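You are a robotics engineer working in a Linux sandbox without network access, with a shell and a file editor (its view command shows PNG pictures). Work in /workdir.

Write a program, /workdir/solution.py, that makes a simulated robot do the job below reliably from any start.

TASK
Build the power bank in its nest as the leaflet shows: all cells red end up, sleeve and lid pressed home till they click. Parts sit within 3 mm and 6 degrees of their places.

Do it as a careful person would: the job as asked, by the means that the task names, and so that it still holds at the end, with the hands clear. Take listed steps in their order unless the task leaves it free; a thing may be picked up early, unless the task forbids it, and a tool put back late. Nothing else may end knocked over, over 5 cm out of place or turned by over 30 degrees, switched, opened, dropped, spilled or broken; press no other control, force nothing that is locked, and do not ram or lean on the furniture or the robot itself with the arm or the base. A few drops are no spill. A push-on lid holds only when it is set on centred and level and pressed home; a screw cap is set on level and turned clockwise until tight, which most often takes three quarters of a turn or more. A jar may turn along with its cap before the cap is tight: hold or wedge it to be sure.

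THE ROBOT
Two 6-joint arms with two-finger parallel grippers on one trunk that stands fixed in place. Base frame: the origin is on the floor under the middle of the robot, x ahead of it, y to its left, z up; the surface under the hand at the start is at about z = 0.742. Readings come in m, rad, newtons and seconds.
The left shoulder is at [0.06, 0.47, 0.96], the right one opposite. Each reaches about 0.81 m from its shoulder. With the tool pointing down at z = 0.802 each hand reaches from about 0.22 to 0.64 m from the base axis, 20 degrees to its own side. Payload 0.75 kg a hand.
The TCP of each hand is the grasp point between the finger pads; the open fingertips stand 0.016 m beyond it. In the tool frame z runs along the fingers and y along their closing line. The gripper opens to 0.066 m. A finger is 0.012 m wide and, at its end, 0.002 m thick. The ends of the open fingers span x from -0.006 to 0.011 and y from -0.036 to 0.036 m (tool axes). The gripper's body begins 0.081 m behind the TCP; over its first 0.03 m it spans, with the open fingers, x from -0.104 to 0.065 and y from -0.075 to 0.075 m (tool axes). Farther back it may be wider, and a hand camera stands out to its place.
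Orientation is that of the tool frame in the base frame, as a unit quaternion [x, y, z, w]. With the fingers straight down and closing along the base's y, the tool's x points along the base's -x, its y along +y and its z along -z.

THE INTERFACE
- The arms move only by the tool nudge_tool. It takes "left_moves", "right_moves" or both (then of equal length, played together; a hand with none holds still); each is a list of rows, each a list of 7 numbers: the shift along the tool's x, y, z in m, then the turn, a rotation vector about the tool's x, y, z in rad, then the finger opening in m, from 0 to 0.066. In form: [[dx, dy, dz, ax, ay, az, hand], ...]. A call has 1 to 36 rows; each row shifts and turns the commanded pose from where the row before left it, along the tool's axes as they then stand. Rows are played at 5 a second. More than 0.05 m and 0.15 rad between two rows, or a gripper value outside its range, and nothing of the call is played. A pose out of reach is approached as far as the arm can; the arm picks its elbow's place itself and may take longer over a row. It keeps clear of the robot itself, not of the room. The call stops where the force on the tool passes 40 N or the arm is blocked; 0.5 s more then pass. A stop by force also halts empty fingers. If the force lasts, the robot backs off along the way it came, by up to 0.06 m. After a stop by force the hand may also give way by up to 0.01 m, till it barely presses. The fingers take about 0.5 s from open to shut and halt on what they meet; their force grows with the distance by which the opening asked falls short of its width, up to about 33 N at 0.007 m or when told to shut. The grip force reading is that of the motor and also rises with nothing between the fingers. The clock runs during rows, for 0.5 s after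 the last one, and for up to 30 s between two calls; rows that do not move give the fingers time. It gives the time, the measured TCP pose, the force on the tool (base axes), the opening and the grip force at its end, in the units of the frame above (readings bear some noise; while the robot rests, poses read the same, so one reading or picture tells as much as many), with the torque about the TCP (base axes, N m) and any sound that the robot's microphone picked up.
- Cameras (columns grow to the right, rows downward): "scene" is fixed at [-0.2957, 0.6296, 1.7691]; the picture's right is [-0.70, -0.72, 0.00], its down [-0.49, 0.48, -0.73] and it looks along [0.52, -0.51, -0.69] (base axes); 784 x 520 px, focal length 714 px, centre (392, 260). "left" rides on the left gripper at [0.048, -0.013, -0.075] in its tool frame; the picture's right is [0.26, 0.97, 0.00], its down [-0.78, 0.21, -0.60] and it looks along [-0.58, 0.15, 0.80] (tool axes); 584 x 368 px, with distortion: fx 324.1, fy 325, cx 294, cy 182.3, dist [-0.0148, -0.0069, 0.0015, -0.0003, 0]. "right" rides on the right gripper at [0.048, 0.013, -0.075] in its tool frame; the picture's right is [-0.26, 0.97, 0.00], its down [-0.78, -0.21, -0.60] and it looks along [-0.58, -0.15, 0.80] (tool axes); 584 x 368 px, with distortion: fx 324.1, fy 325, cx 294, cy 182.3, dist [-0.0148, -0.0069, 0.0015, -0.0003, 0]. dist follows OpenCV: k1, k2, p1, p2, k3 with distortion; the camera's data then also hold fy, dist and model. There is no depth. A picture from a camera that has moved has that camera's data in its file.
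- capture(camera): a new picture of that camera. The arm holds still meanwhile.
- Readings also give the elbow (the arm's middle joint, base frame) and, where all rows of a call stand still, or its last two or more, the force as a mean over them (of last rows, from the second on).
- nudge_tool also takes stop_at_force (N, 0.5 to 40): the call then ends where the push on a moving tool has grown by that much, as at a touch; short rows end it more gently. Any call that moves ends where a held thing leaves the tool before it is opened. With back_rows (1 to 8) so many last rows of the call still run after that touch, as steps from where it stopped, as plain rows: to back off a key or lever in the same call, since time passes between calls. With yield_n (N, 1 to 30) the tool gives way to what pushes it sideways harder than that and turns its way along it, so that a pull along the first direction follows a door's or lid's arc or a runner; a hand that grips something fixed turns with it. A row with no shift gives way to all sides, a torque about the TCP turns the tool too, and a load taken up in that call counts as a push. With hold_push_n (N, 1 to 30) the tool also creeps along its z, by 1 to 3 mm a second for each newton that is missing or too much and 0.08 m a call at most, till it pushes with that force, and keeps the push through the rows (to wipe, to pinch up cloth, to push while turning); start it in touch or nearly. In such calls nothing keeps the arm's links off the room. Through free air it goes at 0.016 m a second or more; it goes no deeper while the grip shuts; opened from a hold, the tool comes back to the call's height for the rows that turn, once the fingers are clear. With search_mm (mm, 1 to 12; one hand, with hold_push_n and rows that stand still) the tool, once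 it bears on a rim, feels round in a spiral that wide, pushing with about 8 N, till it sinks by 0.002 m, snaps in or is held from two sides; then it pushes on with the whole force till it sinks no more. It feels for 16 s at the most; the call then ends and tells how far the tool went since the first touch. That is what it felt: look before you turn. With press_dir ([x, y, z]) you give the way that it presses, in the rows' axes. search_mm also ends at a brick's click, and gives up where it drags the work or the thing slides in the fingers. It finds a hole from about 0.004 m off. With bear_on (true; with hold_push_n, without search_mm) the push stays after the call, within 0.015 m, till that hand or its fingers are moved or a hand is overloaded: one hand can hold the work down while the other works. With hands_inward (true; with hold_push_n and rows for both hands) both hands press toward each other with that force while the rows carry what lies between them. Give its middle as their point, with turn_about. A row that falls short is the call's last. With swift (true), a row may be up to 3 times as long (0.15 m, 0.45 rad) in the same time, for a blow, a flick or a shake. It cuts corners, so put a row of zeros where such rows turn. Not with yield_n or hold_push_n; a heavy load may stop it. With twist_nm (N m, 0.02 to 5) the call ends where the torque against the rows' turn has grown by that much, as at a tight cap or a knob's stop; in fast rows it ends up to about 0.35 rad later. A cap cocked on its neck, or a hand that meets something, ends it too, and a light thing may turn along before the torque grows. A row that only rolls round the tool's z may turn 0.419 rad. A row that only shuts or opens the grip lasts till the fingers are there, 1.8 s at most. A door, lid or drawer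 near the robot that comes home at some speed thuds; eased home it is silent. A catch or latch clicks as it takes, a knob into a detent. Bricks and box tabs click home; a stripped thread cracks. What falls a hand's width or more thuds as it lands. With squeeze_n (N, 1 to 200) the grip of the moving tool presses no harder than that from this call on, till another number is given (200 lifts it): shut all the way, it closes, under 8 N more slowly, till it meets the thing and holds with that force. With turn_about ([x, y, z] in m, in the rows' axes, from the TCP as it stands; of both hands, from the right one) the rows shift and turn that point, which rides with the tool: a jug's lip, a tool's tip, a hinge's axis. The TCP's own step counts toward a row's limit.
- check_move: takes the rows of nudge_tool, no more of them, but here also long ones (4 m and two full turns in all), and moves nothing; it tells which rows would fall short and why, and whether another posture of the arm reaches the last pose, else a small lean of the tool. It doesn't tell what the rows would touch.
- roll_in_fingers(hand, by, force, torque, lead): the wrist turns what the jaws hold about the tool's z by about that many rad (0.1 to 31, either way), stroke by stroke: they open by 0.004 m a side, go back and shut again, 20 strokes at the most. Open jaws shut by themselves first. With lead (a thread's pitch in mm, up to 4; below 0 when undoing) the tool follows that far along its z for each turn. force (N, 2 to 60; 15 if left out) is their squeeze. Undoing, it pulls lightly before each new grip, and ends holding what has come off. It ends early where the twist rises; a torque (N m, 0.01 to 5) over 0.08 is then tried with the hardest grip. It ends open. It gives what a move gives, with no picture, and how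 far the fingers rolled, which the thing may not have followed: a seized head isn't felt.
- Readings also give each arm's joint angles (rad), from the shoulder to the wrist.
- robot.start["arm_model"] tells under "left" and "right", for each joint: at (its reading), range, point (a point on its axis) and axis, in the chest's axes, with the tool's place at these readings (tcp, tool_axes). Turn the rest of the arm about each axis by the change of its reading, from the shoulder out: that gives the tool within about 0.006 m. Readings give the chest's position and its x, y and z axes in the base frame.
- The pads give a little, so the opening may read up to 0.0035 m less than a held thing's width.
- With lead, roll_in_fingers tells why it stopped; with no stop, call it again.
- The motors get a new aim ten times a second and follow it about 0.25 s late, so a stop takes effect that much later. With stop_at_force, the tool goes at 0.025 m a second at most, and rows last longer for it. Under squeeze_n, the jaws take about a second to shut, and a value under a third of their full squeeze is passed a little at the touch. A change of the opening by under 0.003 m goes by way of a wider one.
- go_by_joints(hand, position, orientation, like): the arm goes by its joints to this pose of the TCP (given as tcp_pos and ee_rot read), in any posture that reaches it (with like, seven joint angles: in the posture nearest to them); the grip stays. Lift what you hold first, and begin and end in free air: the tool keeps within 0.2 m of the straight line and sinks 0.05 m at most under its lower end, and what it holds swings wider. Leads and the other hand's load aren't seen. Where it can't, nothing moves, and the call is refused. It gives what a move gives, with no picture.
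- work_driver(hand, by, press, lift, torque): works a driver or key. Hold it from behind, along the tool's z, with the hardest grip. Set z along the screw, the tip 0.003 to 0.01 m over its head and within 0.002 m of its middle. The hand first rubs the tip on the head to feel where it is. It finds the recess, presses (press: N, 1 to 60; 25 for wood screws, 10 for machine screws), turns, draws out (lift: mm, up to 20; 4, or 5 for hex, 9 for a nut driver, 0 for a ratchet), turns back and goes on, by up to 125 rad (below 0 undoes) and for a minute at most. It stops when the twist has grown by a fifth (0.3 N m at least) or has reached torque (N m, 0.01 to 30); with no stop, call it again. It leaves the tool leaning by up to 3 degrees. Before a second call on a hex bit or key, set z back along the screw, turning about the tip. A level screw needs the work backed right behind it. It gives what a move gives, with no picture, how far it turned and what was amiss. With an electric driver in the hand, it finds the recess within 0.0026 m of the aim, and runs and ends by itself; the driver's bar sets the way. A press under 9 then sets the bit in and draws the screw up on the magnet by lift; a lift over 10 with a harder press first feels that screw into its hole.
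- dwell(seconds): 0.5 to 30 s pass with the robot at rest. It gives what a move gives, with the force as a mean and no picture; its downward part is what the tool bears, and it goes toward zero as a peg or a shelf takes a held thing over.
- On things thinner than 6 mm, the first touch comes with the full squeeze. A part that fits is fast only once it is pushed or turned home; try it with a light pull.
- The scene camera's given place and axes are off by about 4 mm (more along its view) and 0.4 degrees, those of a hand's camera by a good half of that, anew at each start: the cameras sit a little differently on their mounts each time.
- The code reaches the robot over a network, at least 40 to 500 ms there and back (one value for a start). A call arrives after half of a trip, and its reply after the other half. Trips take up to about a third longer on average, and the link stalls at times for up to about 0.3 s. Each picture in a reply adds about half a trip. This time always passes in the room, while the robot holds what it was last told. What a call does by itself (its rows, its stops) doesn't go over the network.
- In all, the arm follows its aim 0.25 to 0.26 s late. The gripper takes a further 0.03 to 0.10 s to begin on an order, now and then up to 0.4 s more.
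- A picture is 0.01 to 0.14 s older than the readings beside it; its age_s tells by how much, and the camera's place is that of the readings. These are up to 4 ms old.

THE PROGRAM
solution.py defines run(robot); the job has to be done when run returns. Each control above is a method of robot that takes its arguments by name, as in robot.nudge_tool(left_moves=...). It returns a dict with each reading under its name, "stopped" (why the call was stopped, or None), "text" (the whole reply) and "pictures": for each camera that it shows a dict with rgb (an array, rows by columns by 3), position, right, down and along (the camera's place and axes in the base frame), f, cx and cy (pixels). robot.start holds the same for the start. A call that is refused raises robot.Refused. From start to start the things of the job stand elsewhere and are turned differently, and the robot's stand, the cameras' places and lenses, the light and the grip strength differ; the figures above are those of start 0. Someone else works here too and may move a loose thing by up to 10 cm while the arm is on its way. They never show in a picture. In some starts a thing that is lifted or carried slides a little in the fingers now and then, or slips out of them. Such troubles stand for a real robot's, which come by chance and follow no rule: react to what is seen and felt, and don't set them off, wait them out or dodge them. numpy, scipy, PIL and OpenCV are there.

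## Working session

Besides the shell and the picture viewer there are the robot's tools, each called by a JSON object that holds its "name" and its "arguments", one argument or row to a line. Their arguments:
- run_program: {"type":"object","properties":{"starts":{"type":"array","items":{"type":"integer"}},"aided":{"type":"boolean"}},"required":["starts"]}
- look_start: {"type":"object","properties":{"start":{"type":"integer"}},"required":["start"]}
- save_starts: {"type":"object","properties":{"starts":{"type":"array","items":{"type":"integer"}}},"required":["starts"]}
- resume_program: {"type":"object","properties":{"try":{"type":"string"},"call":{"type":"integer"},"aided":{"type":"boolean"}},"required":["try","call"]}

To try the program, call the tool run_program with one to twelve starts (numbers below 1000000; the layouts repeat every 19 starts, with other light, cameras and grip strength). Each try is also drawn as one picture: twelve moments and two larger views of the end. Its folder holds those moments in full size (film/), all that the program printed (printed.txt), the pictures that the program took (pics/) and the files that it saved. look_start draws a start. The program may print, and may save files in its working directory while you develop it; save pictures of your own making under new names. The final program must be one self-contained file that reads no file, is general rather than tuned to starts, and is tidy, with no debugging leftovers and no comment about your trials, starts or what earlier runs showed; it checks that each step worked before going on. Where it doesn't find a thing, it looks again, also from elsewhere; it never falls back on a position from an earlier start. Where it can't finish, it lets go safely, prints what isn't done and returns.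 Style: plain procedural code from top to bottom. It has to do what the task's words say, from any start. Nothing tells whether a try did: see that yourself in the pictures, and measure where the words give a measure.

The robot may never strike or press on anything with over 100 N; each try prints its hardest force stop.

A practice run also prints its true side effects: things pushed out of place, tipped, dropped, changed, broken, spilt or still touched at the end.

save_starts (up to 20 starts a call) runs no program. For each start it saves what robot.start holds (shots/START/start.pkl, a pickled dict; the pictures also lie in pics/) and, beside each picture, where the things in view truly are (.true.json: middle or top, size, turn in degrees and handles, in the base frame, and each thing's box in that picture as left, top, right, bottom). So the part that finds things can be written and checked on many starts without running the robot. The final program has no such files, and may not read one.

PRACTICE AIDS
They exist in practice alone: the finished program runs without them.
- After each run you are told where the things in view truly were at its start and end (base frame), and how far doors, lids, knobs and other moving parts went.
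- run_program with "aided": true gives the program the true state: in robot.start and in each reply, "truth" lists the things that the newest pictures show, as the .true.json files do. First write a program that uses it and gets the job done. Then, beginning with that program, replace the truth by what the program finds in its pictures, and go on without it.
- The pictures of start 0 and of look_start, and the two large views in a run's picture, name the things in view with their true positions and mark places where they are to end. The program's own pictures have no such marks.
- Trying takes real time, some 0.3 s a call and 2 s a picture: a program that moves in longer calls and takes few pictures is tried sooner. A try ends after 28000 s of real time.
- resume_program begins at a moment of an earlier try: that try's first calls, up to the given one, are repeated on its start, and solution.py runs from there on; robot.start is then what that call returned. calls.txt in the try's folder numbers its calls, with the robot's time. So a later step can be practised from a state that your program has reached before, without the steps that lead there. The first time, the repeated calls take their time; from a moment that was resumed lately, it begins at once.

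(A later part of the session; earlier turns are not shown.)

```bash
cd /workdir; cat src/b_shape.py; cat src/l_find.py
```

```text
# ----------------------------------------------------------------------------
# Shapes. A shape is a list of pieces, given in millimetres: edges that show in
# a picture, and convex solids that hide what lies behind them. The origin is
# the middle of the underside, and x runs along the long side.
# ----------------------------------------------------------------------------

BRIGHTER, DARKER, EITHER = 1, -1, 0
CORNERS = ((1, 1), (-1, 1), (-1, -1), (1, -1))


def rim(x, y, length, width, radius, z, inside=EITHER, weight=1.0):
    """The level outline of a rounded rectangle; `inside` tells how it looks against the outside."""
    hx, hy = length / 2 - radius, width / 2 - radius
    points, normals = [], []
    for k, (sx, sy) in enumerate(CORNERS):
        corner = np.array([x + sx * hx, y + sy * hy])
        if radius > 1.4:
            n = int(radius * 0.6 + 1.5)
            for a in (k + (np.arange(n) + 0.5) / n) * np.pi / 2:
                normals.append(np.array([np.cos(a), np.sin(a)]))
                points.append(corner + radius * normals[-1])
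        side = np.array([x, y]) + np.array(CORNERS[(k + 1) % 4]) * (hx, hy) - corner
        normal = np.array([-np.sin(k * np.pi / 2), np.cos(k * np.pi / 2)])
        n = int(size(side) / 2.3 + 0.3)
        for s in (np.arange(n) + 0.8) / (n + 0.6):
            normals.append(normal)
            points.append(corner + radius * normal + s * side)
    P, N = np.array(points), np.array(normals)
    one = np.ones(len(P))
    return [("edges", np.c_[P * MM, z * MM * one, -N[:, 1], N[:, 0], 0 * one, -N, 0 * one,
                            inside * one, weight * one])]


def ring(x, y, diameter, z, inside=EITHER, weight=1.0):
    return rim(x, y, diameter, diameter, diameter / 2, z, inside, weight)


def hull(corners):
    """The convex solid spanned by some corners: its planes, and the corners themselves."""
    corners = np.array(corners) * MM
    planes = np.unique(ConvexHull(corners).equations.round(6), axis=0)
    return [("solid", (planes * (1, 1, 1, -1), corners))]


def solid(x, y, length, width, radius, z0, z1):
    """An upright prism over a rounded rectangle."""
    n = 0 if radius <= 0 else 4 if 2 * radius >= width else 1
    corners = [(x + sx * (length / 2 - radius) + radius * np.cos(a),
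                y + sy * (width / 2 - radius) + radius * np.sin(a), z)
               for k, (sx, sy) in enumerate(CORNERS) for z in (z0, z1)
               for a in (k + np.linspace(0, 1, n + 1)) * np.pi / 2]
    return hull(np.unique(np.round(corners, 6), axis=0))


def line(start, end, inward, inside=EITHER, weight=1.0):
    start, end = np.array(start, float), np.array(end, float)
    n = int(size(end - start) / 2.3 + 1)
    rows = np.tile(np.r_[start, unit(end - start), unit(inward), inside, weight], (n, 1))
    rows[:, :3] = (start + np.outer((np.arange(n) + 0.8) / (n + 0.6), end - start)) * MM
    return [("edges", rows)]


def walls(length, width, thickness, z0, z1, radius=0.0):
    """Four walls, by their outer size."""
    pieces = []
    for s in (1, -1):
        pieces += solid(s * (length - thickness) / 2, 0, thickness, width - radius, 0, z0, z1)
        pieces += solid(0, s * (width - thickness) / 2, length - radius, thickness, 0, z0, z1)
    return pieces


def flanks(x, y, length, width, radius, z0, z1, inside=EITHER, weight=1.0):
    """The two upright outlines of a prism, which depend on where it is seen from."""
    return [("flanks", np.r_[np.array([x, y, length, width, radius, z0, z1]) * MM, inside, weight])]


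def underside(pieces):
    """Edges that count only where the shape is seen from below."""
    return [("under", rows) for _, rows in pieces]


def cloud_on(form):
    """Points that cover the faces of a shape's solids."""
    pitch, points = max(4 * MM, form["radius"] / 30), [form["corners"]]
    for corners in form["solids"]:
        for a, b, c in corners[ConvexHull(corners).simplices]:
            n = int(max(size(b - a), size(c - a), size(c - b)) / pitch) + 1
            i, j = np.triu_indices(n + 1)
            points.append(a + np.outer(i / n, b - a) + np.outer(1 - j / n, c - a))
    points = np.vstack(points)
    return points[np.unique(np.floor(points / pitch), axis=0, return_index=True)[1]]


def shape(pieces):
    """Gathers pieces into arrays. An edge row is: point, tangent, inward, inside, weight."""
    of = {kind: [data for k, data in pieces if k == kind] for kind in ("edges", "under", "solid", "flanks")}
    solids = [corners for _, corners in of["solid"]]
    corners = np.vstack(solids)
    middle = (corners.min(axis=0) + corners.max(axis=0)) / 2
    return {"edges": np.vstack(of["edges"] or [np.zeros((0, 11))]), "under": of["under"], "flanks": of["flanks"],
            "planes": np.vstack([planes for planes, _ in of["solid"]]),
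            "first": np.cumsum([0] + [len(planes) for planes, _ in of["solid"][:-1]]),
            "solids": solids, "corners": corners, "low": corners.min(axis=0), "high": corners.max(axis=0),
            "middle": middle, "radius": np.linalg.norm(corners - middle, axis=1).max()}


def edges_seen_from(form, eye):
    """A shape's edge rows together with its flanks as they stand for an eye in the shape's frame."""
    rows = [form["edges"]] + (form["under"] if eye[2] < 20 * MM else [])
    for x, y, length, width, radius, z0, z1, inside, weight in form["flanks"]:
        centres = (x, y) + np.array(CORNERS) * (length / 2 - radius, width / 2 - radius) - eye[:2]
        away = np.linalg.norm(centres, axis=1)
        ahead = np.arctan2(y - eye[1], x - eye[0])
        n = int((z1 - z0) / (2.3 * MM) + 0.3)
        if size((x, y) - eye[:2]) < 0.55 * np.hypot(length, width) or n == 0:
            continue
        for side in (1, -1):
            bearing = wrap(np.arctan2(centres[:, 1], centres[:, 0]) - ahead)
            bearing += side * np.arcsin(np.minimum(radius / away, 1))
            k = np.argmax(side * bearing)
            normal = side * np.array([-np.sin(ahead + bearing[k]), np.cos(ahead + bearing[k])])
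            row = np.r_[eye[:2] + centres[k] + radius * normal, 0, UP, -normal, 0, inside, weight]
            rows.append(np.tile(row, (n, 1)))
            rows[-1][:, 2] = z0 + (z1 - z0) * (np.arange(n) + 0.8) / (n + 0.6)
    return np.vstack(rows)


def resting(form, R):
    """The pose in which a shape that is turned by R rests on the ground, its middle over the origin."""
    return pose(-np.r_[(R @ form["middle"])[:2], (form["corners"] @ R[2]).min()], R)


def hidden(form, T, eye, points, grow=-0.08 * MM):
    """Which points the shape at T hides from the eye."""
    planes, first = form["planes"], form["first"]
    normals = planes[:, :3] @ T[:3, :3].T
    room = planes[:, 3] + grow - normals @ (eye - T[:3, 3])
    speed = (points - eye) @ normals.T
    at = room / np.where(np.abs(speed) < 1e-12, 1e-12, speed)
    enters = np.maximum.reduceat(np.where(speed < 0, at, 0), first, axis=1)
    leaves = np.minimum.reduceat(np.where(speed >= 0, at, 1), first, axis=1)
    return (np.maximum(enters, 0) < np.minimum(leaves, 1)).any(axis=1)


def distance_to(form, T, points, most=30 * MM):
    """About how near the points come to the shape at T; negative if one lies inside."""
    local = apply(inv(T), points)
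    near = local[((local > form["low"] - most) & (local < form["high"] + most)).all(axis=1)]
    outside = near @ form["planes"][:, :3].T - form["planes"][:, 3]
    return np.maximum.reduceat(outside, form["first"], axis=1).min(initial=most)
# ----------------------------------------------------------------------------
# Finding things: rough poses from colours and outlines, then a fit of the shape.
# ----------------------------------------------------------------------------

WORK_AREA = np.array([(0.16, -0.66), (0.8, 0.58)])
LYING = resting(KINDS["cell"].form, about_y(np.pi / 2))
UNSEEN = 0.4
GRAZING = 0.3
COLOURS = {  # lowest and highest hue, saturation and value; black's value is told in that of the fingers
    "red": ((-20, 0.12, 0.2), (17, 1, 9)),
    "orange": ((12, 0.3, 0.45), (44, 1, 9)),
    "yellow": ((36, 0.25, 0.35), (66, 1, 9)),
    "green": ((120, 0.15, 0.08), (172, 1, 9)),
    "teal": ((168, 0.4, 0.04), (203, 1, 9)),
    "mat": ((198, 0.3, 0.12), (220, 0.85, 9)),
    "blue": ((214, 0.2, 0.3), (245, 1, 9)),
    "ground": ((-30, 0.25, 0.12), (330, 1, 9)),
    "dark": ((-30, 0, 0), (330, 0.28, 0.65)),
    "black": ((-30, 0, 0), (330, 0.25, 2.3)),
    "grey": ((-30, 0, 0.1), (330, 0.28, 9)),
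    "pale": ((-30, 0, 0.4), (330, 0.28, 9)),
}


def ground(pitch):
    xs, ys = (np.arange(low, high, pitch) for low, high in WORK_AREA.T)
    return np.array(np.meshgrid(xs, ys, TABLE, indexing="ij"))[..., 0].transpose(1, 2, 0)


PITCH = 10 * MM
GROUND = ground(PITCH)


def within_bounds(job, points, aside=0.6):
    """Whether points lie between the table's edge, which runs just before the mat, and the wall, and not
    at the next workplace."""
    x, y, edge = points[..., 0], points[..., 1], GROUND[np.argmax(job.mat.sum(axis=1) > 15), 0, 0] - 0.03
    return (x > edge) & (x < job.arms["left"].fence - 0.02) & (np.abs(y - job.named["leaflet"].pose[1, 3]) < aside)


def finger_tint(view):
    """The camera's colour cast, read off the black fingers."""
    pixels = project(view, apply(tool_pose(view.arm), cloud_on(view.jaws)))
    colours = sample(view.rgb, pixels[None, in_picture(view, pixels)])[0] + 1.0
    return np.median(colours / colours.mean(axis=1, keepdims=True), axis=0).astype("f4")


def colour_map(view, colour):
    """1 where the picture has this colour, 0 where it has not, and UNSEEN on the fingers and the border."""
    if colour not in view.colours:
        hsv = cv2.cvtColor(cv2.GaussianBlur(view.rgb, (0, 0), 0.6) / (255 * view.arm.tint), cv2.COLOR_RGB2HSV)
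        hsv[..., 0] = (hsv[..., 0] + 30) % 360 - 30
        fingers = np.zeros(hsv.shape[:2], "u1")
        for corners in view.jaws["solids"]:
            pixels = project(view, apply(view.pose @ inv(view.arm.mount), corners[corners[:, 2] > -60 * MM]))
            cv2.fillConvexPoly(fingers, cv2.convexHull(pixels.astype("i4")), 1)
        if colour == "black":
            hsv[..., 2] /= np.median(hsv[fingers > 0, 2])
        shares = np.where(fingers, UNSEEN, cv2.inRange(hsv, *np.array(COLOURS[colour], float)) / 255).astype("f4")
        shares[(0, -1), :] = shares[:, (0, -1)] = UNSEEN
        view.colours[colour] = shares
    return view.colours[colour]


def share_of(view, colour, points):
    """For each row of points, the share that has this colour."""
    return pick(colour_map(view, colour), project(view, points)).mean(axis=-1)


def in_range(view, thing, points):
    return np.linalg.norm(points - view.pose[:3, 3], axis=-1) < 0.45 + 2 * thing.form["radius"]


def laid_out(spots, points):
    """The points, turned and shifted for each of the spots (x, y, yaw)."""
    flat = (points[:, 0] + 1j * points[:, 1]) * np.exp(1j * spots[:, 2:]) + spots[:, :1] + 1j * spots[:, 1:2]
    return np.stack([flat.real, flat.imag, np.broadcast_to(points[:, 2], flat.shape)], axis=-1)


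def spots_round(spots, steps):
    return (spots[:, None] + np.array(list(itertools.product((-1, 0, 1), repeat=3))) * steps).reshape(-1, 3)


def colour_of(thing):
    return "black" if thing.fallen and thing.colour == "dark" else thing.colour


def colour_score(view, thing, stance, spots, samples=14):
    """The share of a thing that has its colour. A fallen one also has to stand out from what is round
    it, and must not be seen edge on, where any straight line would pass for it."""
    middle = thing.form["middle"]
    body = middle + 0.75 * (some_of(thing.cloud, samples) - middle)
    score = share_of(view, colour_of(thing), laid_out(spots, apply(stance, body)))
    if thing.fallen and thing.folds < ROUND:
        around = rim(0, 0, 2 * thing.form["high"][0] / MM + 24, thing.width / MM + 24, 12, thing.height / MM / 2)
        around = laid_out(spots, apply(stance, some_of(around[0][1][:, :3], 12)))
        score *= np.minimum(2.5 * (1 - share_of(view, colour_of(thing), around)), 1)
        origins, tips = np.moveaxis(laid_out(spots, apply(stance, np.array([middle, middle + UP]))), 1, 0)
        score *= np.abs((unit(view.pose[:3, 3] - origins) * (tips - origins)).sum(axis=1)) > GRAZING
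    for colour, points in thing.marks if stance[2, 2] > 0.5 else ():
        score *= np.minimum(2 * share_of(view, colour, laid_out(spots, apply(stance, points))), 1)
    return score


def outline_score(view, thing, stance, spots, slack):
    """How well the picture bears out the edges that show from above; for a fallen thing, from the camera's side."""
    toward = view.pose[:2, 3] - spots[:, :2]
    quarters = np.round((np.arctan2(toward[:, 1], toward[:, 0]) - spots[:, 2]) / (np.pi / 2)) % 4 * thing.fallen
    scores = np.zeros(len(spots))
    for quarter in np.unique(quarters):
        eye, own = apply(inv(stance), about_z(quarter * np.pi / 2) @ (0.5 * thing.fallen, 0, 2)), quarters == quarter
        rows = edges_seen_from(thing.form, eye)
        rows = some_of(rows[~hidden(thing.form, np.eye(4), eye, rows[:, :3])], 48)
        pixels = project(view, laid_out(spots[own], apply(stance, rows[:, :3])))
        tangents = project(view, laid_out(spots[own], apply(stance, rows[:, :3] + MM * rows[:, 3:6]))) - pixels
        layer = np.round(np.arctan2(tangents[..., 0], -tangents[..., 1]) * BEARINGS / (2 * np.pi)).astype(int)
        evidence = pick(evidence_maps(view, slack), pixels, BEARINGS + layer % BEARINGS)
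        scores[own] = evidence @ rows[:, 10] / (255 * rows[:, 10].sum())
    return scores


def best_apart(spots, scores, apart, count):
    """The best of the spots, no two of which are nearer to each other than `apart` on all axes."""
    best, scores = [], scores.copy()
    while len(best) < count and scores.max(initial=0) > 0:
        best.append(scores.argmax())
        away = spots - spots[best[-1]]
        scores[(np.abs(np.c_[away[:, :2], wrap(away[:, 2])]) < apart).all(axis=1)] = 0
    return best


def rough_poses(job, view, thing, stance, blinds, count):
    """Where things of this kind may stand in the picture, the likeliest first."""
    pitch = max(4 * MM, thing.form["radius"] / 10)
    turns = 2 * np.pi / (thing.folds if abs(stance[2, 2]) > 0.99 else 1 if thing.fallen else 2)
    steps = np.array([pitch, pitch, min(turns, max(pitch / thing.form["radius"] * 2, 10 * DEG))])
    middles = ground(pitch).reshape(-1, 3) * (1, 1, 0) + apply(stance, thing.form["middle"])
    near = pick(cv2.dilate(colour_map(view, colour_of(thing)), np.ones((7, 7))), project(view, middles)) > 0.5
    if thing.fallen:
        near &= within_bounds(job, middles)
    elif thing.kind == "stand" and job.named["leaflet"].pose is not None:
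        near &= within_bounds(job, middles, 0.45)
    middles = middles[near & in_range(view, thing, middles)]
    middles = middles[unhidden(view, middles, blinds)]
    yaws = np.arange(0, turns - 0.01, steps[2])
    spots = some_of(np.c_[np.repeat(middles[:, :2], len(yaws), axis=0), np.tile(yaws, len(middles))], 30000)
    for slack, keep in ((4, 60), (3, 30), (2, count)):
        scores = colour_score(view, thing, stance, spots)
        order = np.argsort(-scores)[:min(np.sum(scores > 0.45), 6000)]
        spots, scores = spots[order], scores[order] * outline_score(view, thing, stance, spots[order], slack)
        best = best_apart(spots, scores, (2.5 * pitch, 2.5 * pitch, 0.5), keep)
        found, steps = [(scores[k], level((*spots[k, :2], 0), spots[k, 2]) @ stance) for k in best], steps / 2
        spots = spots_round(spots[best], steps)
    return found


def end_over_end(T):
    return T @ pose(UP * 65 * MM, about_y(np.pi))


def red_end_seen(view, T, blinds):
    """Whether the top of a cell at T is its red end; None if the picture shows neither end well."""
    for is_top, end in ((True, T), (False, end_over_end(T))):
        points = apply(end, ring(0, 0, 12, 64.5)[0][1][:, :3])
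        facing = unit(view.pose[:3, 3] - points.mean(axis=0)) @ end[:3, 2]
        points = points[unhidden(view, points, blinds)]
        if facing > 0.38 and len(points) >= 6:
            red, green = (share_of(view, colour, points) for colour in ("red", "green"))
            return is_top if red > 0.3 else not is_top if green > 0.8 and red == 0 else None
    return None


def lies_flat(thing, T):
    """Whether a thing at T lies on the mat with one of its faces."""
    return np.abs(T[2, :3]).max() > np.cos(2 * DEG) and abs(lowest_of([(thing.form, T)]) - MAT) < MM


def at_rest(thing, T, shift, yaw):
    """What is known of a thing found at T: it rests on something, and one that is not upright may lean."""
    if thing.fallen:
        height, tilt = (1, 0.7) if lies_flat(thing, T) else (7, 8)
    else:
        height, tilt = (4, 4) if tilt_of(T) > 0.5 else (thing.foot[1] / MM, 0.5)
    return free_axes(thing, T, (shift, shift, height), tilt, yaw)


def keep_above_mat(job, thing):
    """Tells the filter that a thing's lowest corner is not below the mat."""
    for _ in range(3):
        corner = min(apply(thing.pose, thing.form["corners"]), key=lambda point: point[2])
        if corner[2] < MAT - MM:
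            row = np.zeros(len(job.spread))
            row[thing.slot:thing.slot + 6] = carried_to(thing.pose[:3, 3], corner)[2]
            doubt(job, thing, spread_of((0, 0, (MAT - corner[2]) / MM), 0))
            gain = job.spread @ row / (row @ job.spread @ row + (0.5 * MM) ** 2)
            correct(job, gain * (MAT - corner[2]))
            job.spread -= np.outer(gain, row @ job.spread)


def stances_of(job, thing):
    """The poses over the ground in which to look for a thing, in groups that are tried one after the
    other. A thing that fell may lie any way up, lean on something, or lie on top of something."""
    if not thing.fallen:
        return [[raised(stance, TABLE + thing.foot[0])] for stance in [np.eye(4)] + [LYING] * (thing.kind == "cell")]
    tops = [apply(other.pose, UP * other.height)[2] - MAT for other in job.things if other.built]
    floors = np.unique(np.round(np.r_[0, 1, np.array(tops) / (12 * MM)])) * 12 * MM + MAT
    eighths = range(-7 if thing.folds == 1 else 0, 9)
    turns = [(0, k) for k in eighths] + [(k, 0) for k in eighths if k % 8 and thing.folds < ROUND]
    return [[raised(resting(thing.form, turn(np.array([x, y, 0]) * np.pi / 8)), floor)
             for x, y in turns for floor in (floors if (x + y) % 4 == 0 else floors[:1])]]


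def first_fit(job, view, thing, T, blinds):
    """Fits a thing near a rough pose, whose distance is less sure than its direction."""
    thing.pose = T
    rows = errors_in_view(job, view.arm, thing)[:, :48]
    ray = unit(middle_of(thing) - view.pose[:3, 3])
    across = (np.eye(3) - np.outer(ray, ray)) @ carried_to(T[:3, 3], middle_of(thing))[:3]
    thing.pose = None
    spread = rows @ job.spread[:48, :48] @ rows.T + at_rest(thing, T, 60, 6) + spread_of(0.1, 0.1)
    spread = np.linalg.inv(np.linalg.inv(spread) + across.T @ across / (2 * MM + thing.form["radius"] / 30) ** 2)
    return locate(view, thing.form, T, spread, blinds)


def overlaps(job, thing, T):
    """Whether a thing at T would stand where another one is. One that fell may be in or on a built one."""
    middle = thing.form["middle"]
    core = apply(T, middle + 0.6 * (some_of(thing.cloud, 60) - middle))
    for other in known(job):
        local = apply(inv(pose_of(other)), core)
        inside = ((local > other.form["low"]) & (local < other.form["high"])).all(axis=1)
        holds = (other.kind, thing.kind) in (("stand", "cell"), ("nest", "cell"))
        if inside.mean() > 0.4 and not holds and not (thing.fallen and other.built and other.colour != thing.colour):
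            return True
    return False


def floats(job, thing, T):
    """Whether a thing at T would hang in the air."""
    return (lowest_of([(thing.form, T)]) > TABLE + 25 * MM
            and distance_to(thing.form, T, cloud_of(known(job))) > 10 * MM)


def ways_up(thing, T):
    """T, and for a fallen thing also T turned over in each way that keeps its outline."""
    if not thing.fallen or thing.kind == "cell":
        return [T]
    middle = pose(UP * thing.height / 2)
    poses = [T @ middle @ pose(R=turn(np.pi * axis)) @ inv(middle) for axis in np.eye(3)[:3 if thing.folds == 1 else 1]]
    return [T] + [raised(P, lowest_of([(thing.form, T)]) - lowest_of([(thing.form, P)])) for P in poses]


def free_seats(job, sort):
    """The seats that wait for a part of this sort, as offsets from what it is to sit on."""
    base, (x, y, z) = job.named[SEATS[sort][0]], SEATS[sort][1]
    if base.pose is None or base.width and not base.built:
        return []
    offsets = [pose(np.array([*xy, z]) * MM) for xy in (POCKETS if sort == "cell" else [(x, y)])]
    taken = [apply(inv(base.pose), thing.pose[:3, 3]) for thing in job.things if thing.built and thing.kind == sort]
    return [offset for offset in offsets if all(size(offset[:3, 3] - point) > 10 * MM for point in taken)]


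def proposals(job, view, thing):
    """Good fits of a thing in this picture, each with its rough pose; those that fall a little short are
    kept as hints. A fallen thing may also be in its seat; only its best fit is given, and rather a flat one."""
    blinds, fits = blinds_for(job, view), []
    plain = 0.62 if thing.height < 15 * MM and thing.folds < ROUND else 0.5
    for stances in stances_of(job, thing):
        rough = [(score + 0.1 * thing.fallen * lies_flat(thing, T), T)
                 for stance in stances for score, T in rough_poses(job, view, thing, stance, blinds, 4)
                 if score > 0.3 and not (thing.fallen and (floats(job, thing, T) or overlaps(job, thing, T)))]
        rough = sorted(rough, key=lambda option: -option[0])[:14]
        if thing.fallen:
            rough += [(0.3, job.named[SEATS[thing.kind][0]].pose @ offset) for offset in free_seats(job, thing.kind)]
        for score, T in [(score, P) for score, T in rough for P in ways_up(thing, T)]:
            good, whole = thing.good, 0.85 if thing.kind == "stand" else 0.6
            if thing.kind == "cell" and tilt_of(T) > 0.5:
                good, whole, T = 0.75, 0.9, end_over_end(T) if red_end_seen(view, T, blinds) == False else T
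            elif thing.fallen:
                good = max(good, 0.77 * (tilt_of(T) > 0.5)) - 0.1 * lies_flat(thing, T)
            fit = first_fit(job, view, thing, T, blinds)
            if not fit or overlaps(job, thing, fit.pose):
                continue
            if thing.fallen and colour_score(view, thing, fit.pose, np.zeros((1, 3)), 60) < plain:
                continue
            promise = fit.support - good + 0.15 * min(fit.shown - whole, 0)
            if fit.support > good and fit.shown > whole:
                fits.append((fit, T, thing))
            elif promise > (-0.05 if thing.kind == "stand" else -0.12) and fit.shown > 0.4:
                job.hints.append(Record(thing=thing, pose=fit.pose, promise=promise + score / 2))
        if fits:
            break
    fits.sort(key=lambda proposal: -proposal[0].evidence - 15 * lies_flat(thing, proposal[1]))
    return fits[:1] if thing.fallen else fits


def discover(job, view):
    """Looks in a picture for all things whose place is not known. Where two would fit, the better fit wins."""
    while True:
        missing = {thing.kind: thing for thing in job.things if thing.pose is None and thing.kind in KINDS}
        found = [proposal for thing in missing.values() for proposal in proposals(job, view, thing)]
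        if not found:
            return
        fit, T, thing = max(found, key=lambda proposal: proposal[0].support)
        believe(job, thing, T, at_rest(thing, T, 60, 30))
        absorb(job, view, thing, fit)
        thing.sightings, thing.ends_seen = [], int(thing.kind != "cell")
        note_sighting(job, view, thing)


def note_sighting(job, view, thing):
    """For a cell, each picture that shows one of its ends votes on which way round it is."""
    thing.sightings.append(unit(middle_of(thing) - view.pose[:3, 3]))
    thing.misses = 0
    right_way = red_end_seen(view, thing.pose, blinds_for(job, view, thing)) if thing.kind == "cell" else None
    thing.ends_seen += {True: 1, False: -1, None: 0}[right_way]
    if thing.ends_seen < 0:
        turn_ends(job, thing)
    if thing.fallen:
        keep_above_mat(job, thing)


def turn_ends(job, cell):
    believe(job, cell, end_over_end(cell.pose), free_axes(cell, cell.pose, 3, 4, 4))
    cell.ends_seen = 1


def find_leaflet(views):
    """The leaflet stands where, in all pictures, its margins look pale and unlike what shows just beyond them."""
    def margins(gap):
        along, heights = np.linspace(-190, 190, 14), np.linspace(15, 245, 9)
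        x, z = np.array([(x, gap) for x in along] + [(k * (211 - gap), z) for k in SIDES for z in heights]).T
        return np.c_[x, 0.572 * z - 96, z + 4.5] * MM + BARE_TABLE * UP

    def agreement(view, spots, gap):
        inside, outside = (project(view, laid_out(spots, margins(k * gap))) for k in SIDES)
        step = np.linalg.norm(sample(view.rgb, inside).astype("f4") - sample(view.rgb, outside), axis=-1)
        seen = pick(colour_map(view, "pale"), outside) != np.float32(UNSEEN)
        return (seen * (pick(colour_map(view, "pale"), inside) == 1) * np.minimum(step / 40, 1)).sum(axis=1)

    for view in views:
        view.pose = tool_pose(view.arm, view.joints) @ view.arm.mount
    steps = np.array([16 * MM, 16 * MM, 6 * DEG])
    spots = np.array([(x, y, yaw) for x, y, _ in ground(steps[0]).reshape(-1, 3) if x > 0.4
                      for yaw in np.arange(-132 * DEG, -47 * DEG, steps[2])])
    for gap in (12, 8, 5, 3):
        scores = sum(agreement(view, spots, gap) for view in views)
        best, steps = spots[best_apart(spots, scores, 1.5 * steps, 30)], steps / 2
        spots = spots_round(best, steps)
    return level((*best[0, :2], BARE_TABLE), best[0, 2])
```

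```bash
cd /workdir; cat src/j_plan.py; cat src/m_search.py; sed -n 1,35p src/i_room.py
```

```text
# ----------------------------------------------------------------------------
# Planning: which hand, which grip, and whether the thing has to be set down on
# the way so that it can be gripped anew or by the other hand.
# ----------------------------------------------------------------------------

HOVER = 45 * MM
RELAY_COST = 9


def site(base, offset, entry=0.0, lift=0.0, cost=0.0):
    """A place for a thing: an offset from another thing, or a pose if `base` is None. The thing
    first meets something at `entry` above the place, and it is let go at `lift` above it."""
    return Record(base=base, offset=offset, entry=entry, lift=lift, cost=cost)


def pose_at(place):
    return place.base.pose @ place.offset if place.base else place.offset


def spins_of(thing):
    return np.array([level((0, 0, 0), k * 2 * np.pi / thing.folds) for k in range(thing.folds)])


def is_lying(thing):
    """Whether a thing is not upright; for a held one, whether it was picked up so."""
    return thing.lay if thing.holder else tilt_of(thing.pose) > 0.5


def is_thin(thing):
    """Whether a thing is so thin that, to pick it off the table, the fingertips have to touch that."""
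    return thing.height < 5 * MM


def cell_grips(thing):
    """The camera sees a cell swing in the fingers only if it does not look along it."""
    for (rank, height), tilt, flip in itertools.product(enumerate(thing.tips), range(0, 181, 10), (0, np.pi)):
        R = about_y(np.pi - tilt * DEG) @ about_z(flip)
        grip = pose(UP * (height + 4 * MM) - R @ (TIP - 4 * MM * UP), R)
        yield grip, 0.5 * rank + 2 * max(1 - abs(apply(grip, (48 * MM, 0, -75 * MM))[0]) / (25 * MM), 0)


def upright_grips(thing):
    """Grips across a part's width. Near the cap's ends, the fingertips would come close to the nest's brackets."""
    tilts, offsets = range(-44, 45, 4), (0,) if thing.folds == ROUND else range(-24, 25, 8)
    for (rank, height), tilt, flip, x in itertools.product(enumerate(thing.tips), tilts, (0, np.pi), offsets):
        R = about_y(np.pi - tilt * DEG) @ about_z(flip)
        tip = (x * MM, 0, height + TIP_HALF_WIDTH * abs(np.sin(tilt * DEG)))
        yield pose(tip - R @ TIP, R), 1.5 * rank + (x / 13) ** 2 + 4 * (thing.kind == "cap" and abs(x) > 16)


def righting_grips(thing):
    """Grips from all round, for a part that has fallen over."""
    closing = turn((np.pi / 2 * on_its_side(thing), 0, 0))
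    for quarter, along, tilt, flip in itertools.product(range(4), (-0.6, 0, 0.6), range(-60, 61, 10), (0, np.pi)):
        face = pose(UP * thing.height / 2, closing @ about_y(quarter * np.pi / 2))
        length, _, depth = np.abs((2 * thing.form["high"][0], thing.width, thing.height) @ face[:3, :3])
        R = about_y(np.pi - tilt * DEG) @ about_z(flip)
        sunk = min(0.6 * depth + 2 * MM, 12 * MM) - 0.6 * TIP_HALF_WIDTH * abs(np.sin(tilt * DEG))
        if length > 20 * MM or not along:
            yield face @ pose((along * length / 2, 0, depth / 2 - sunk) - R @ TIP, R), 2 * along ** 2


def grips_of(thing):
    """Tool poses in the thing's frame, and their costs."""
    grips = cell_grips if thing.kind == "cell" else righting_grips if is_lying(thing) else upright_grips
    return [np.array(column, float) for column in zip(*grips(thing))]


def posture_cost(arm, tools):
    """How awkward each tool pose is for the arm; infinite where it cannot be held above the table."""
    q = motor_angles(arm, tools)
    bend = np.maximum(q[..., 2] + arm.zeros[2] - ELBOW_CRANK, 0.01)
    tilt = np.arccos(np.clip(-tools[..., 2, 2], -1, 1))
    cost = (tilt / (45 * DEG)) ** 2 + (0.7 / bend) ** 2 + (0.35 / np.maximum(q[..., 4], 0.01)) ** 2
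    lowest = (tools[..., 2, :3] @ HAND["corners"].T).min(axis=-1) + tools[..., 2, 3]
    cost += 50 * np.maximum(q[..., 1] - HIGHEST[1] + 0.1, 0)
    fine = ((q > LOWEST + 0.1) & (q < HIGHEST - (0.1, 0.04, 0.1, 0.1, 0.1, 0.1))).all(axis=-1)
    fine &= (bend > 0.25) & (q[..., 4] > 0.2)
    return np.where(fine & (lowest > TABLE + 17 * MM), cost, np.inf)


def opening_for(thing, margin=None):
    """The opening with this margin a side, or else the one for picking up.
    A lying cell needs less, since it guides the fingers round itself."""
    margin = margin or (2.7 if thing.kind == "cell" and is_lying(thing) else 4) * MM
    return min(width_of(thing) + 2 * margin, WIDE_OPEN)


def crowding(arm, thing, T, tool, opening, cloud):
    """The cost of the hand's nearness to other things while it handles `thing` at T."""
    jaws = jaws_shape(round(opening / MM))
    room = room_to_fixtures(arm, motor_angles(arm, tool), opening)
    if room < 0.8 * MM or lowest_of([(jaws, tool)]) < TABLE - (5 if is_thin(thing) else 2) * MM:
        return np.inf
    room = min(room, room_to_fixtures(arm, motor_angles(arm, raised(tool, 20 * MM)), WIDE_OPEN),
               distance_to(HAND, tool, np.r_[cloud, apply(T, thing.cloud)]) - 3 * MM, distance_to(jaws, tool, cloud))
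    return (3 * MM / room) ** 1.5 if room > 0.8 * MM else np.inf


def leans_for(thing):
    """Slight changes to the first grip, in the thing's frame, for where the plain grips are awkward.
    An upright part is gripped leaning away from the robot; a lying one less deeply, and turned a little."""
    if thing.holder or thing.folds == ROUND and not is_lying(thing):
        return []
    if is_lying(thing):
        shallow = inv(thing.pose) @ raised(thing.pose, 2.5 * MM)
        return [shallow @ pose(R=about_z(spin * DEG)) for spin in ((0, 5, -5) if thing.folds == ROUND else (0,))]
    pivot, side = pose(UP * thing.tips[0]), np.sign(thing.pose[0, 1])
    return [pivot @ pose(R=turn((-side * roll * DEG, 0, 0))) @ inv(pivot) for roll in (4, 8)]


def plan(job, thing, goals, spots, obstacles, lean):
    """The next leg of the cheapest way to one of the goals, or None if there is none.

    Costs are tabled by place, grip (with its hand) and spin. Nearness to other things is
    worked out only for the entries that the cheapest way would use. After setbacks the
    grips' costs are shuffled, so that the same failure is not repeated."""
    grips, grip_costs = grips_of(thing)
    arms = [arm for arm in job.arms.values() for _ in grips]
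    grips, grip_costs = np.r_[grips, grips], np.r_[grip_costs, grip_costs]
    grip_costs += job.dice.uniform(0, 3 * max(job.setbacks - 1, 0), len(grips))
    if thing.holder:
        arms, grips, grip_costs = arms + [thing.holder], np.r_[grips, [inv(thing.pose)]], np.r_[grip_costs, 0]
    spins, cloud = spins_of(thing), cloud_of(other for other in obstacles if other is not thing)
    places = [site(None, pose_of(thing) @ lean)] + goals + spots
    poses = np.array([raised(pose_at(place), place.lift) for place in places])
    table = np.empty((len(places), len(grips), len(spins)))
    for arm in job.arms.values():
        own = np.array([other is arm for other in arms])
        for i, place in enumerate(places):
            tools = poses[i] @ spins @ grips[own, None]
            above = posture_cost(arm, raised(tools, place.entry - place.lift + HOVER))
            table[i, own] = (posture_cost(arm, tools) + 0.2 * above) * (2 if place.base else 1) + place.cost
    if thing.holder:
        table[0] = np.inf
        table[0, -1] = 0
    checked, best, first_spot = {(0, len(grips) - 1, 0)} if thing.holder else set(), table.min(axis=2), 1 + len(goals)
    while True:
        stops = [best[1:first_spot]]
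        for _ in range(2 if spots else 0):
            onward = (best[first_spot:] + grip_costs + np.min(stops[-1], axis=0)).min(axis=1) + RELAY_COST
            stops.append(np.r_[best[1:first_spot], best[first_spot:] + onward[:, None]])
        way, total, i = [], None, 0
        for costs in stops[::-1]:
            by_grip = best[i] + grip_costs + costs.min(axis=0)
            g = by_grip.argmin()
            total = total or by_grip[g]
            way += [(i, g, table[i, g].argmin())]
            i = 1 + costs[:, g].argmin()
            way += [(i, g, table[i, g].argmin())]
            if i < first_spot:
                break
        if not np.isfinite(total):
            return None
        if checked.issuperset(way):
            (_, g, before), (i, _, after) = way[:2]
            return Record(arm=arms[g], grip=lean @ spins[before] @ grips[g], place=places[i], cost=total,
                          spin=spins[after] @ inv(spins[before]), tool=poses[i] @ spins[after] @ grips[g])
        for i, g, s in set(way) - checked:
            checked.add((i, g, s))
            opening = opening_for(thing, 2 * MM if 0 < i < first_spot else None)
            table[i, g, s] += crowding(arms[g], thing, poses[i], poses[i] @ spins[s] @ grips[g], opening, cloud)
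            best[i, g] = table[i, g].min()
# ----------------------------------------------------------------------------
# Searching: where to point a camera, and what to conclude from what it shows.
# ----------------------------------------------------------------------------

FIRST_VIEWS = (  # the point looked at, heading and slant in degrees, and distance; for the left arm
    ((0.42, 0.10), -15, 33, 0.40), ((0.28, 0.08), -20, 18, 0.35), ((0.30, 0.34), 0, 15, 0.35),
    ((0.43, 0.34), 0, 28, 0.37), ((0.59, 0.32), 0, 42, 0.42), ((0.60, 0.10), -10, 48, 0.55))


def loose_things(job):
    return [thing for thing in known(job) if thing.width and not thing.holder and not thing.built]


def is_sure(thing):
    """A thing is surely there once it has been seen from two directions."""
    return thing.ends_seen > 0 and (np.array(thing.sightings) @ thing.sightings[0]).min() < np.cos(10 * DEG)


def lose(job, thing):
    """Forgets where a thing is; the search for it will begin there."""
    near = np.exp(-(np.linalg.norm((GROUND - middle_of(thing))[..., :2], axis=2) / 0.12) ** 2)
    job.unseen = np.maximum(job.unseen * (0.25 if thing.fallen or is_sure(thing) else 1), 0.1 + near)
    job.mat &= near < 0.88
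    thing.pose = thing.holder = None
    job.hints, job.followed = [], []


def unsettle(job, thing):
    """Has a thing looked for afresh from the side before anything relies on its place."""
    doubt(job, thing, free_axes(thing, thing.pose, (4, 4, 2), 3, 5))
    thing.sightings, thing.misses = thing.sightings[-1:], 0


def mistaken(job, view, thing, fit):
    """Whether the thing turned half round, or another of its colour and width, fits the picture better."""
    blinds, spread = blinds_for(job, view, thing), at_rest(thing, thing.pose, 1.5, 1.5)
    rivals = [locate(view, other.form, thing.pose @ level((0, 0, 0), yaw), spread, blinds)
              for other in job.things if (other.colour, other.width) == (thing.colour, thing.width) and not other.built
              for yaw in (0, np.pi)[other is thing:3 - min(other.folds, 2)]]
    return any(rival.support > fit.support + 0.06 for rival in filter(None, rivals))


def note_ground(job, view):
    """Keeps the maps of where bare mat is, and of where nobody has looked yet or something new lies."""
    points = GROUND.reshape(-1, 3)
    blinds = [(form, T, 4 * MM) for form, T, _ in blinds_for(job, view)]
    away = np.linalg.norm(points - view.pose[:3, 3], axis=1)
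    seen = unhidden(view, points, blinds) & (away < 0.5)
    bare = share_of(view, "mat", points[seen, None]) > 0.5
    job.unseen.flat[seen] = np.where(job.mat.flat[seen] & ~bare, 0.5, job.unseen.flat[seen] * away[seen] * 1.2)
    job.mat.flat[seen] = bare
    for thing in loose_things(job):
        if lies_flat(thing, thing.pose):
            job.mat.flat[hidden(thing.form, thing.pose, middle_of(thing) + 3 * UP, points, 8 * MM)] = True


def take_stock(job, arm):
    """One picture of the table: confirms things, forgets those that are not there, and finds new ones."""
    things = [thing for thing in known(job) if thing.kind in ("nest", "stand")] + loose_things(job)
    view = look(job, arm, things)
    for thing in things:
        fit = view.fits[thing.name]
        if fit and fit.shown > 0.6 and in_range(view, thing, middle_of(thing)):
            has_rivals = thing.width and thing.folds < ROUND and not is_lying(thing)
            if fit.counts and has_rivals and mistaken(job, view, thing, fit):
                thing.misses = 2
            elif fit.counts and fit.support > thing.good - 0.1:
                note_sighting(job, view, thing)
            elif fit.shown > 0.8 and not fit.counts and not thing.built:
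                thing.misses += 1
        if thing.misses >= min(len(thing.sightings), 2):
            lose(job, thing)
    discover(job, view)
    note_ground(job, view)
    return view


def camera_toward(target, heading, slant, distance):
    """A camera pose that shows the target in the part of the picture that the fingers leave free."""
    ray = about_z(heading) @ about_y(np.pi - slant) @ UP
    return pose(target - distance * ray, about_z(heading) @ about_y(np.pi - slant - 17 * DEG) @ about_z(np.pi / 2))


def face(job, target, distance, thing=None):
    """Takes a free hand to where its camera sees the target, from a direction not yet tried and, if
    there is one, with nothing in the line of sight; gives its arm."""
    cameras = np.array([camera_toward(target, heading * DEG, slant * DEG, distance * farther)
                        for heading in range(0, 360, 20) for slant in (8, 22, 36, 50) for farther in (1, 1.3)])
    rays = unit(target - cameras[:, :3, 3])
    shunned = [ray for point, ray in job.faced[-30:] if size(point - target) < 0.04]
    shunned += thing.sightings if thing else []
    costs = sum(3 * np.exp((rays @ ray - 1) / 0.03) for ray in shunned) + np.tile((0, 1), len(rays) // 2)
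    if thing and (not thing.ends_seen or is_lying(thing) and thing.folds < ROUND):
        costs = costs + 5 * (np.abs(rays @ thing.pose[:3, 2]) < 0.5)
    options = []
    for arm in job.arms.values():
        tools = cameras @ inv(arm.mount)
        effort = 0.3 * np.linalg.norm(motor_angles(arm, tools) - arm.joints, axis=1) + posture_cost(arm, tools)
        options += [(cost, arm, tool, ray) for cost, tool, ray in zip(costs + effort, tools, rays)
                    if np.isfinite(cost) and not load_of(job, arm)]
    cloud, others = cloud_of(known(job)), [other for other in known(job) if other is not thing]
    options.sort(key=lambda option: option[0])
    for blinds, (_, arm, tool, ray) in itertools.product([others, []] if thing else [others], options):
        eye = (tool @ arm.mount)[:3, 3]
        if (not any(hidden(other.form, pose_of(other), eye, target[None] - 12 * MM * ray, 3 * MM) for other in blinds)
                and room_at(job, arm, motor_angles(arm, tool), cloud) > 25 * MM):
            job.faced.append((target, ray))
            arm.opening = WIDE_OPEN
            travel(job, arm, tool)
            return arm
    return None


def least_seen(job):
    """The patch of open table that most needs a look; on or near the mat, and rather where no mat showed."""
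    points = GROUND.reshape(-1, 3)
    for thing in known(job):
        job.unseen.flat[hidden(thing.form, pose_of(thing), middle_of(thing) + 3 * UP, points, 4 * MM)] = 0
    beside_mat = cv2.distanceTransform(np.uint8(~job.mat), cv2.DIST_L2, 3) * PITCH
    aside = np.maximum(np.abs(GROUND[..., 1] - job.named["leaflet"].pose[1, 3]) - 0.4, 0)
    need = job.unseen ** 2 * (3 - 2 * job.mat) / (1 + (beside_mat / 0.06) ** 2 + (aside / 0.04) ** 2)
    inside = within_bounds(job, GROUND)
    return points[(cv2.GaussianBlur(need * inside, (0, 0), 2) * inside).argmax()]


def best_hint(job):
    """The most promising near miss of a thing that is still missing; each place is looked at twice at most."""
    missing = {thing.kind for thing in job.things if thing.pose is None}
    hints = [hint for hint in job.hints
             if hint.thing.kind in missing and within_bounds(job, hint.pose[:3, 3])
             and sum(size(point - hint.pose[:3, 3]) < 0.04 for point in job.followed) < 2
             and not overlaps(job, hint.thing, hint.pose)]
    return max(hints, key=lambda hint: hint.promise + (hint.thing.kind == "stand"), default=None)


def look_at(job, target, distance, thing=None):
    with contextlib.suppress(Trouble):
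        arm = face(job, target, distance, thing)
        if arm:
            take_stock(job, arm)


def search(job, most=40):
    """Looks round till every thing has been found and seen from two sides, with so many pictures at most.
    A part that stays missing is taken to have fallen. The cell stand is only in the way, so it is looked
    for only where there is a hint of it."""
    for count in range(most):
        for thing in job.things:
            thing.fallen |= count == 14 and thing.pose is None and thing.width > 0
        thing = next((thing for thing in known(job) if thing.kind in KINDS and not is_sure(thing)), None)
        missing, hint = any(thing.pose is None for thing in job.things if thing.kind != "stand"), best_hint(job)
        if hint and (hint.thing.kind == "stand" or not thing and count % 3 < 2):
            job.followed.append(hint.pose[:3, 3])
            look_at(job, apply(hint.pose, hint.thing.form["middle"]), 0.17 + hint.thing.form["radius"])
        elif thing:
            sightings = len(thing.sightings)
            look_at(job, middle_of(thing), 0.17 + thing.form["radius"], thing)
            if thing.pose is not None and len(thing.sightings) == sightings:
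                thing.misses += 0.5
                if thing.misses >= 1.5:
                    lose(job, thing)
        elif missing:
            target = least_seen(job)
            look_at(job, target + 5 * MM * UP, 0.28)
            job.unseen[np.linalg.norm(GROUND - target, axis=2) < 0.04] *= 0.5
        else:
            return


def survey(job):
    """A first look from high above the near edge of the table, where nothing tall can be in the way."""
    views = []
    for arm, side in zip(job.arms.values(), SIDES):
        for (x, y), heading, slant, distance in FIRST_VIEWS:
            camera = camera_toward(np.array([x, side * y, TABLE]), side * heading * DEG, slant * DEG, distance)
            with contextlib.suppress(Trouble):
                travel(job, arm, camera @ inv(arm.mount))
            views.append(take_stock(job, arm))
            views[-1].evidence, views[-1].colours = {}, {}
    leaflet, T = job.named["leaflet"], find_leaflet(views)
    for thing in known(job):
        if hidden(leaflet.form, T, views[-1].pose[:3, 3], middle_of(thing)[None], -10 * MM) and not is_sure(thing):
            lose(job, thing)
    for arm in job.arms.values():
        arm.fence = T[0, 3] + 75 * MM
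    if job.named["nest"].pose is None:
        believe(job, leaflet, T, spread_of(0, 0))
    else:
        believe_on(job, leaflet, job.named["nest"], inv(job.named["nest"].pose) @ T, spread_of(0, 0))
# ----------------------------------------------------------------------------
# Room: how near the hand comes to things, and paths that keep clear of them.
# ----------------------------------------------------------------------------

CRUISE = TABLE + 120 * MM


def cloud_of(things):
    return np.vstack([np.zeros((0, 3))] + [apply(thing.pose, thing.cloud) for thing in things if not thing.holder])


def load_of(job, arm):
    return next((thing for thing in job.things if thing.holder is arm), None)


def on_its_side(thing):
    """Whether the jaws close along a thing's z instead of its y, because it has come to stand on a long side."""
    return thing.folds < ROUND and abs(thing.pose[1, 2] if thing.holder else thing.pose[2, 1]) > 0.7


def width_of(thing):
    return thing.height if on_its_side(thing) else thing.width


def bodies_at(job, arm, tool, opening):
    """The shapes that move with the tool, each with its pose."""
    load = load_of(job, arm)
    gap = width_of(load) if load else opening
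    return [(HAND, tool), (jaws_shape(round(gap / MM)), tool)] + ([(load.form, tool @ load.pose)] if load else [])


def lowest_of(bodies):
    return min(apply(T, form["corners"])[:, 2].min() for form, T in bodies)
```

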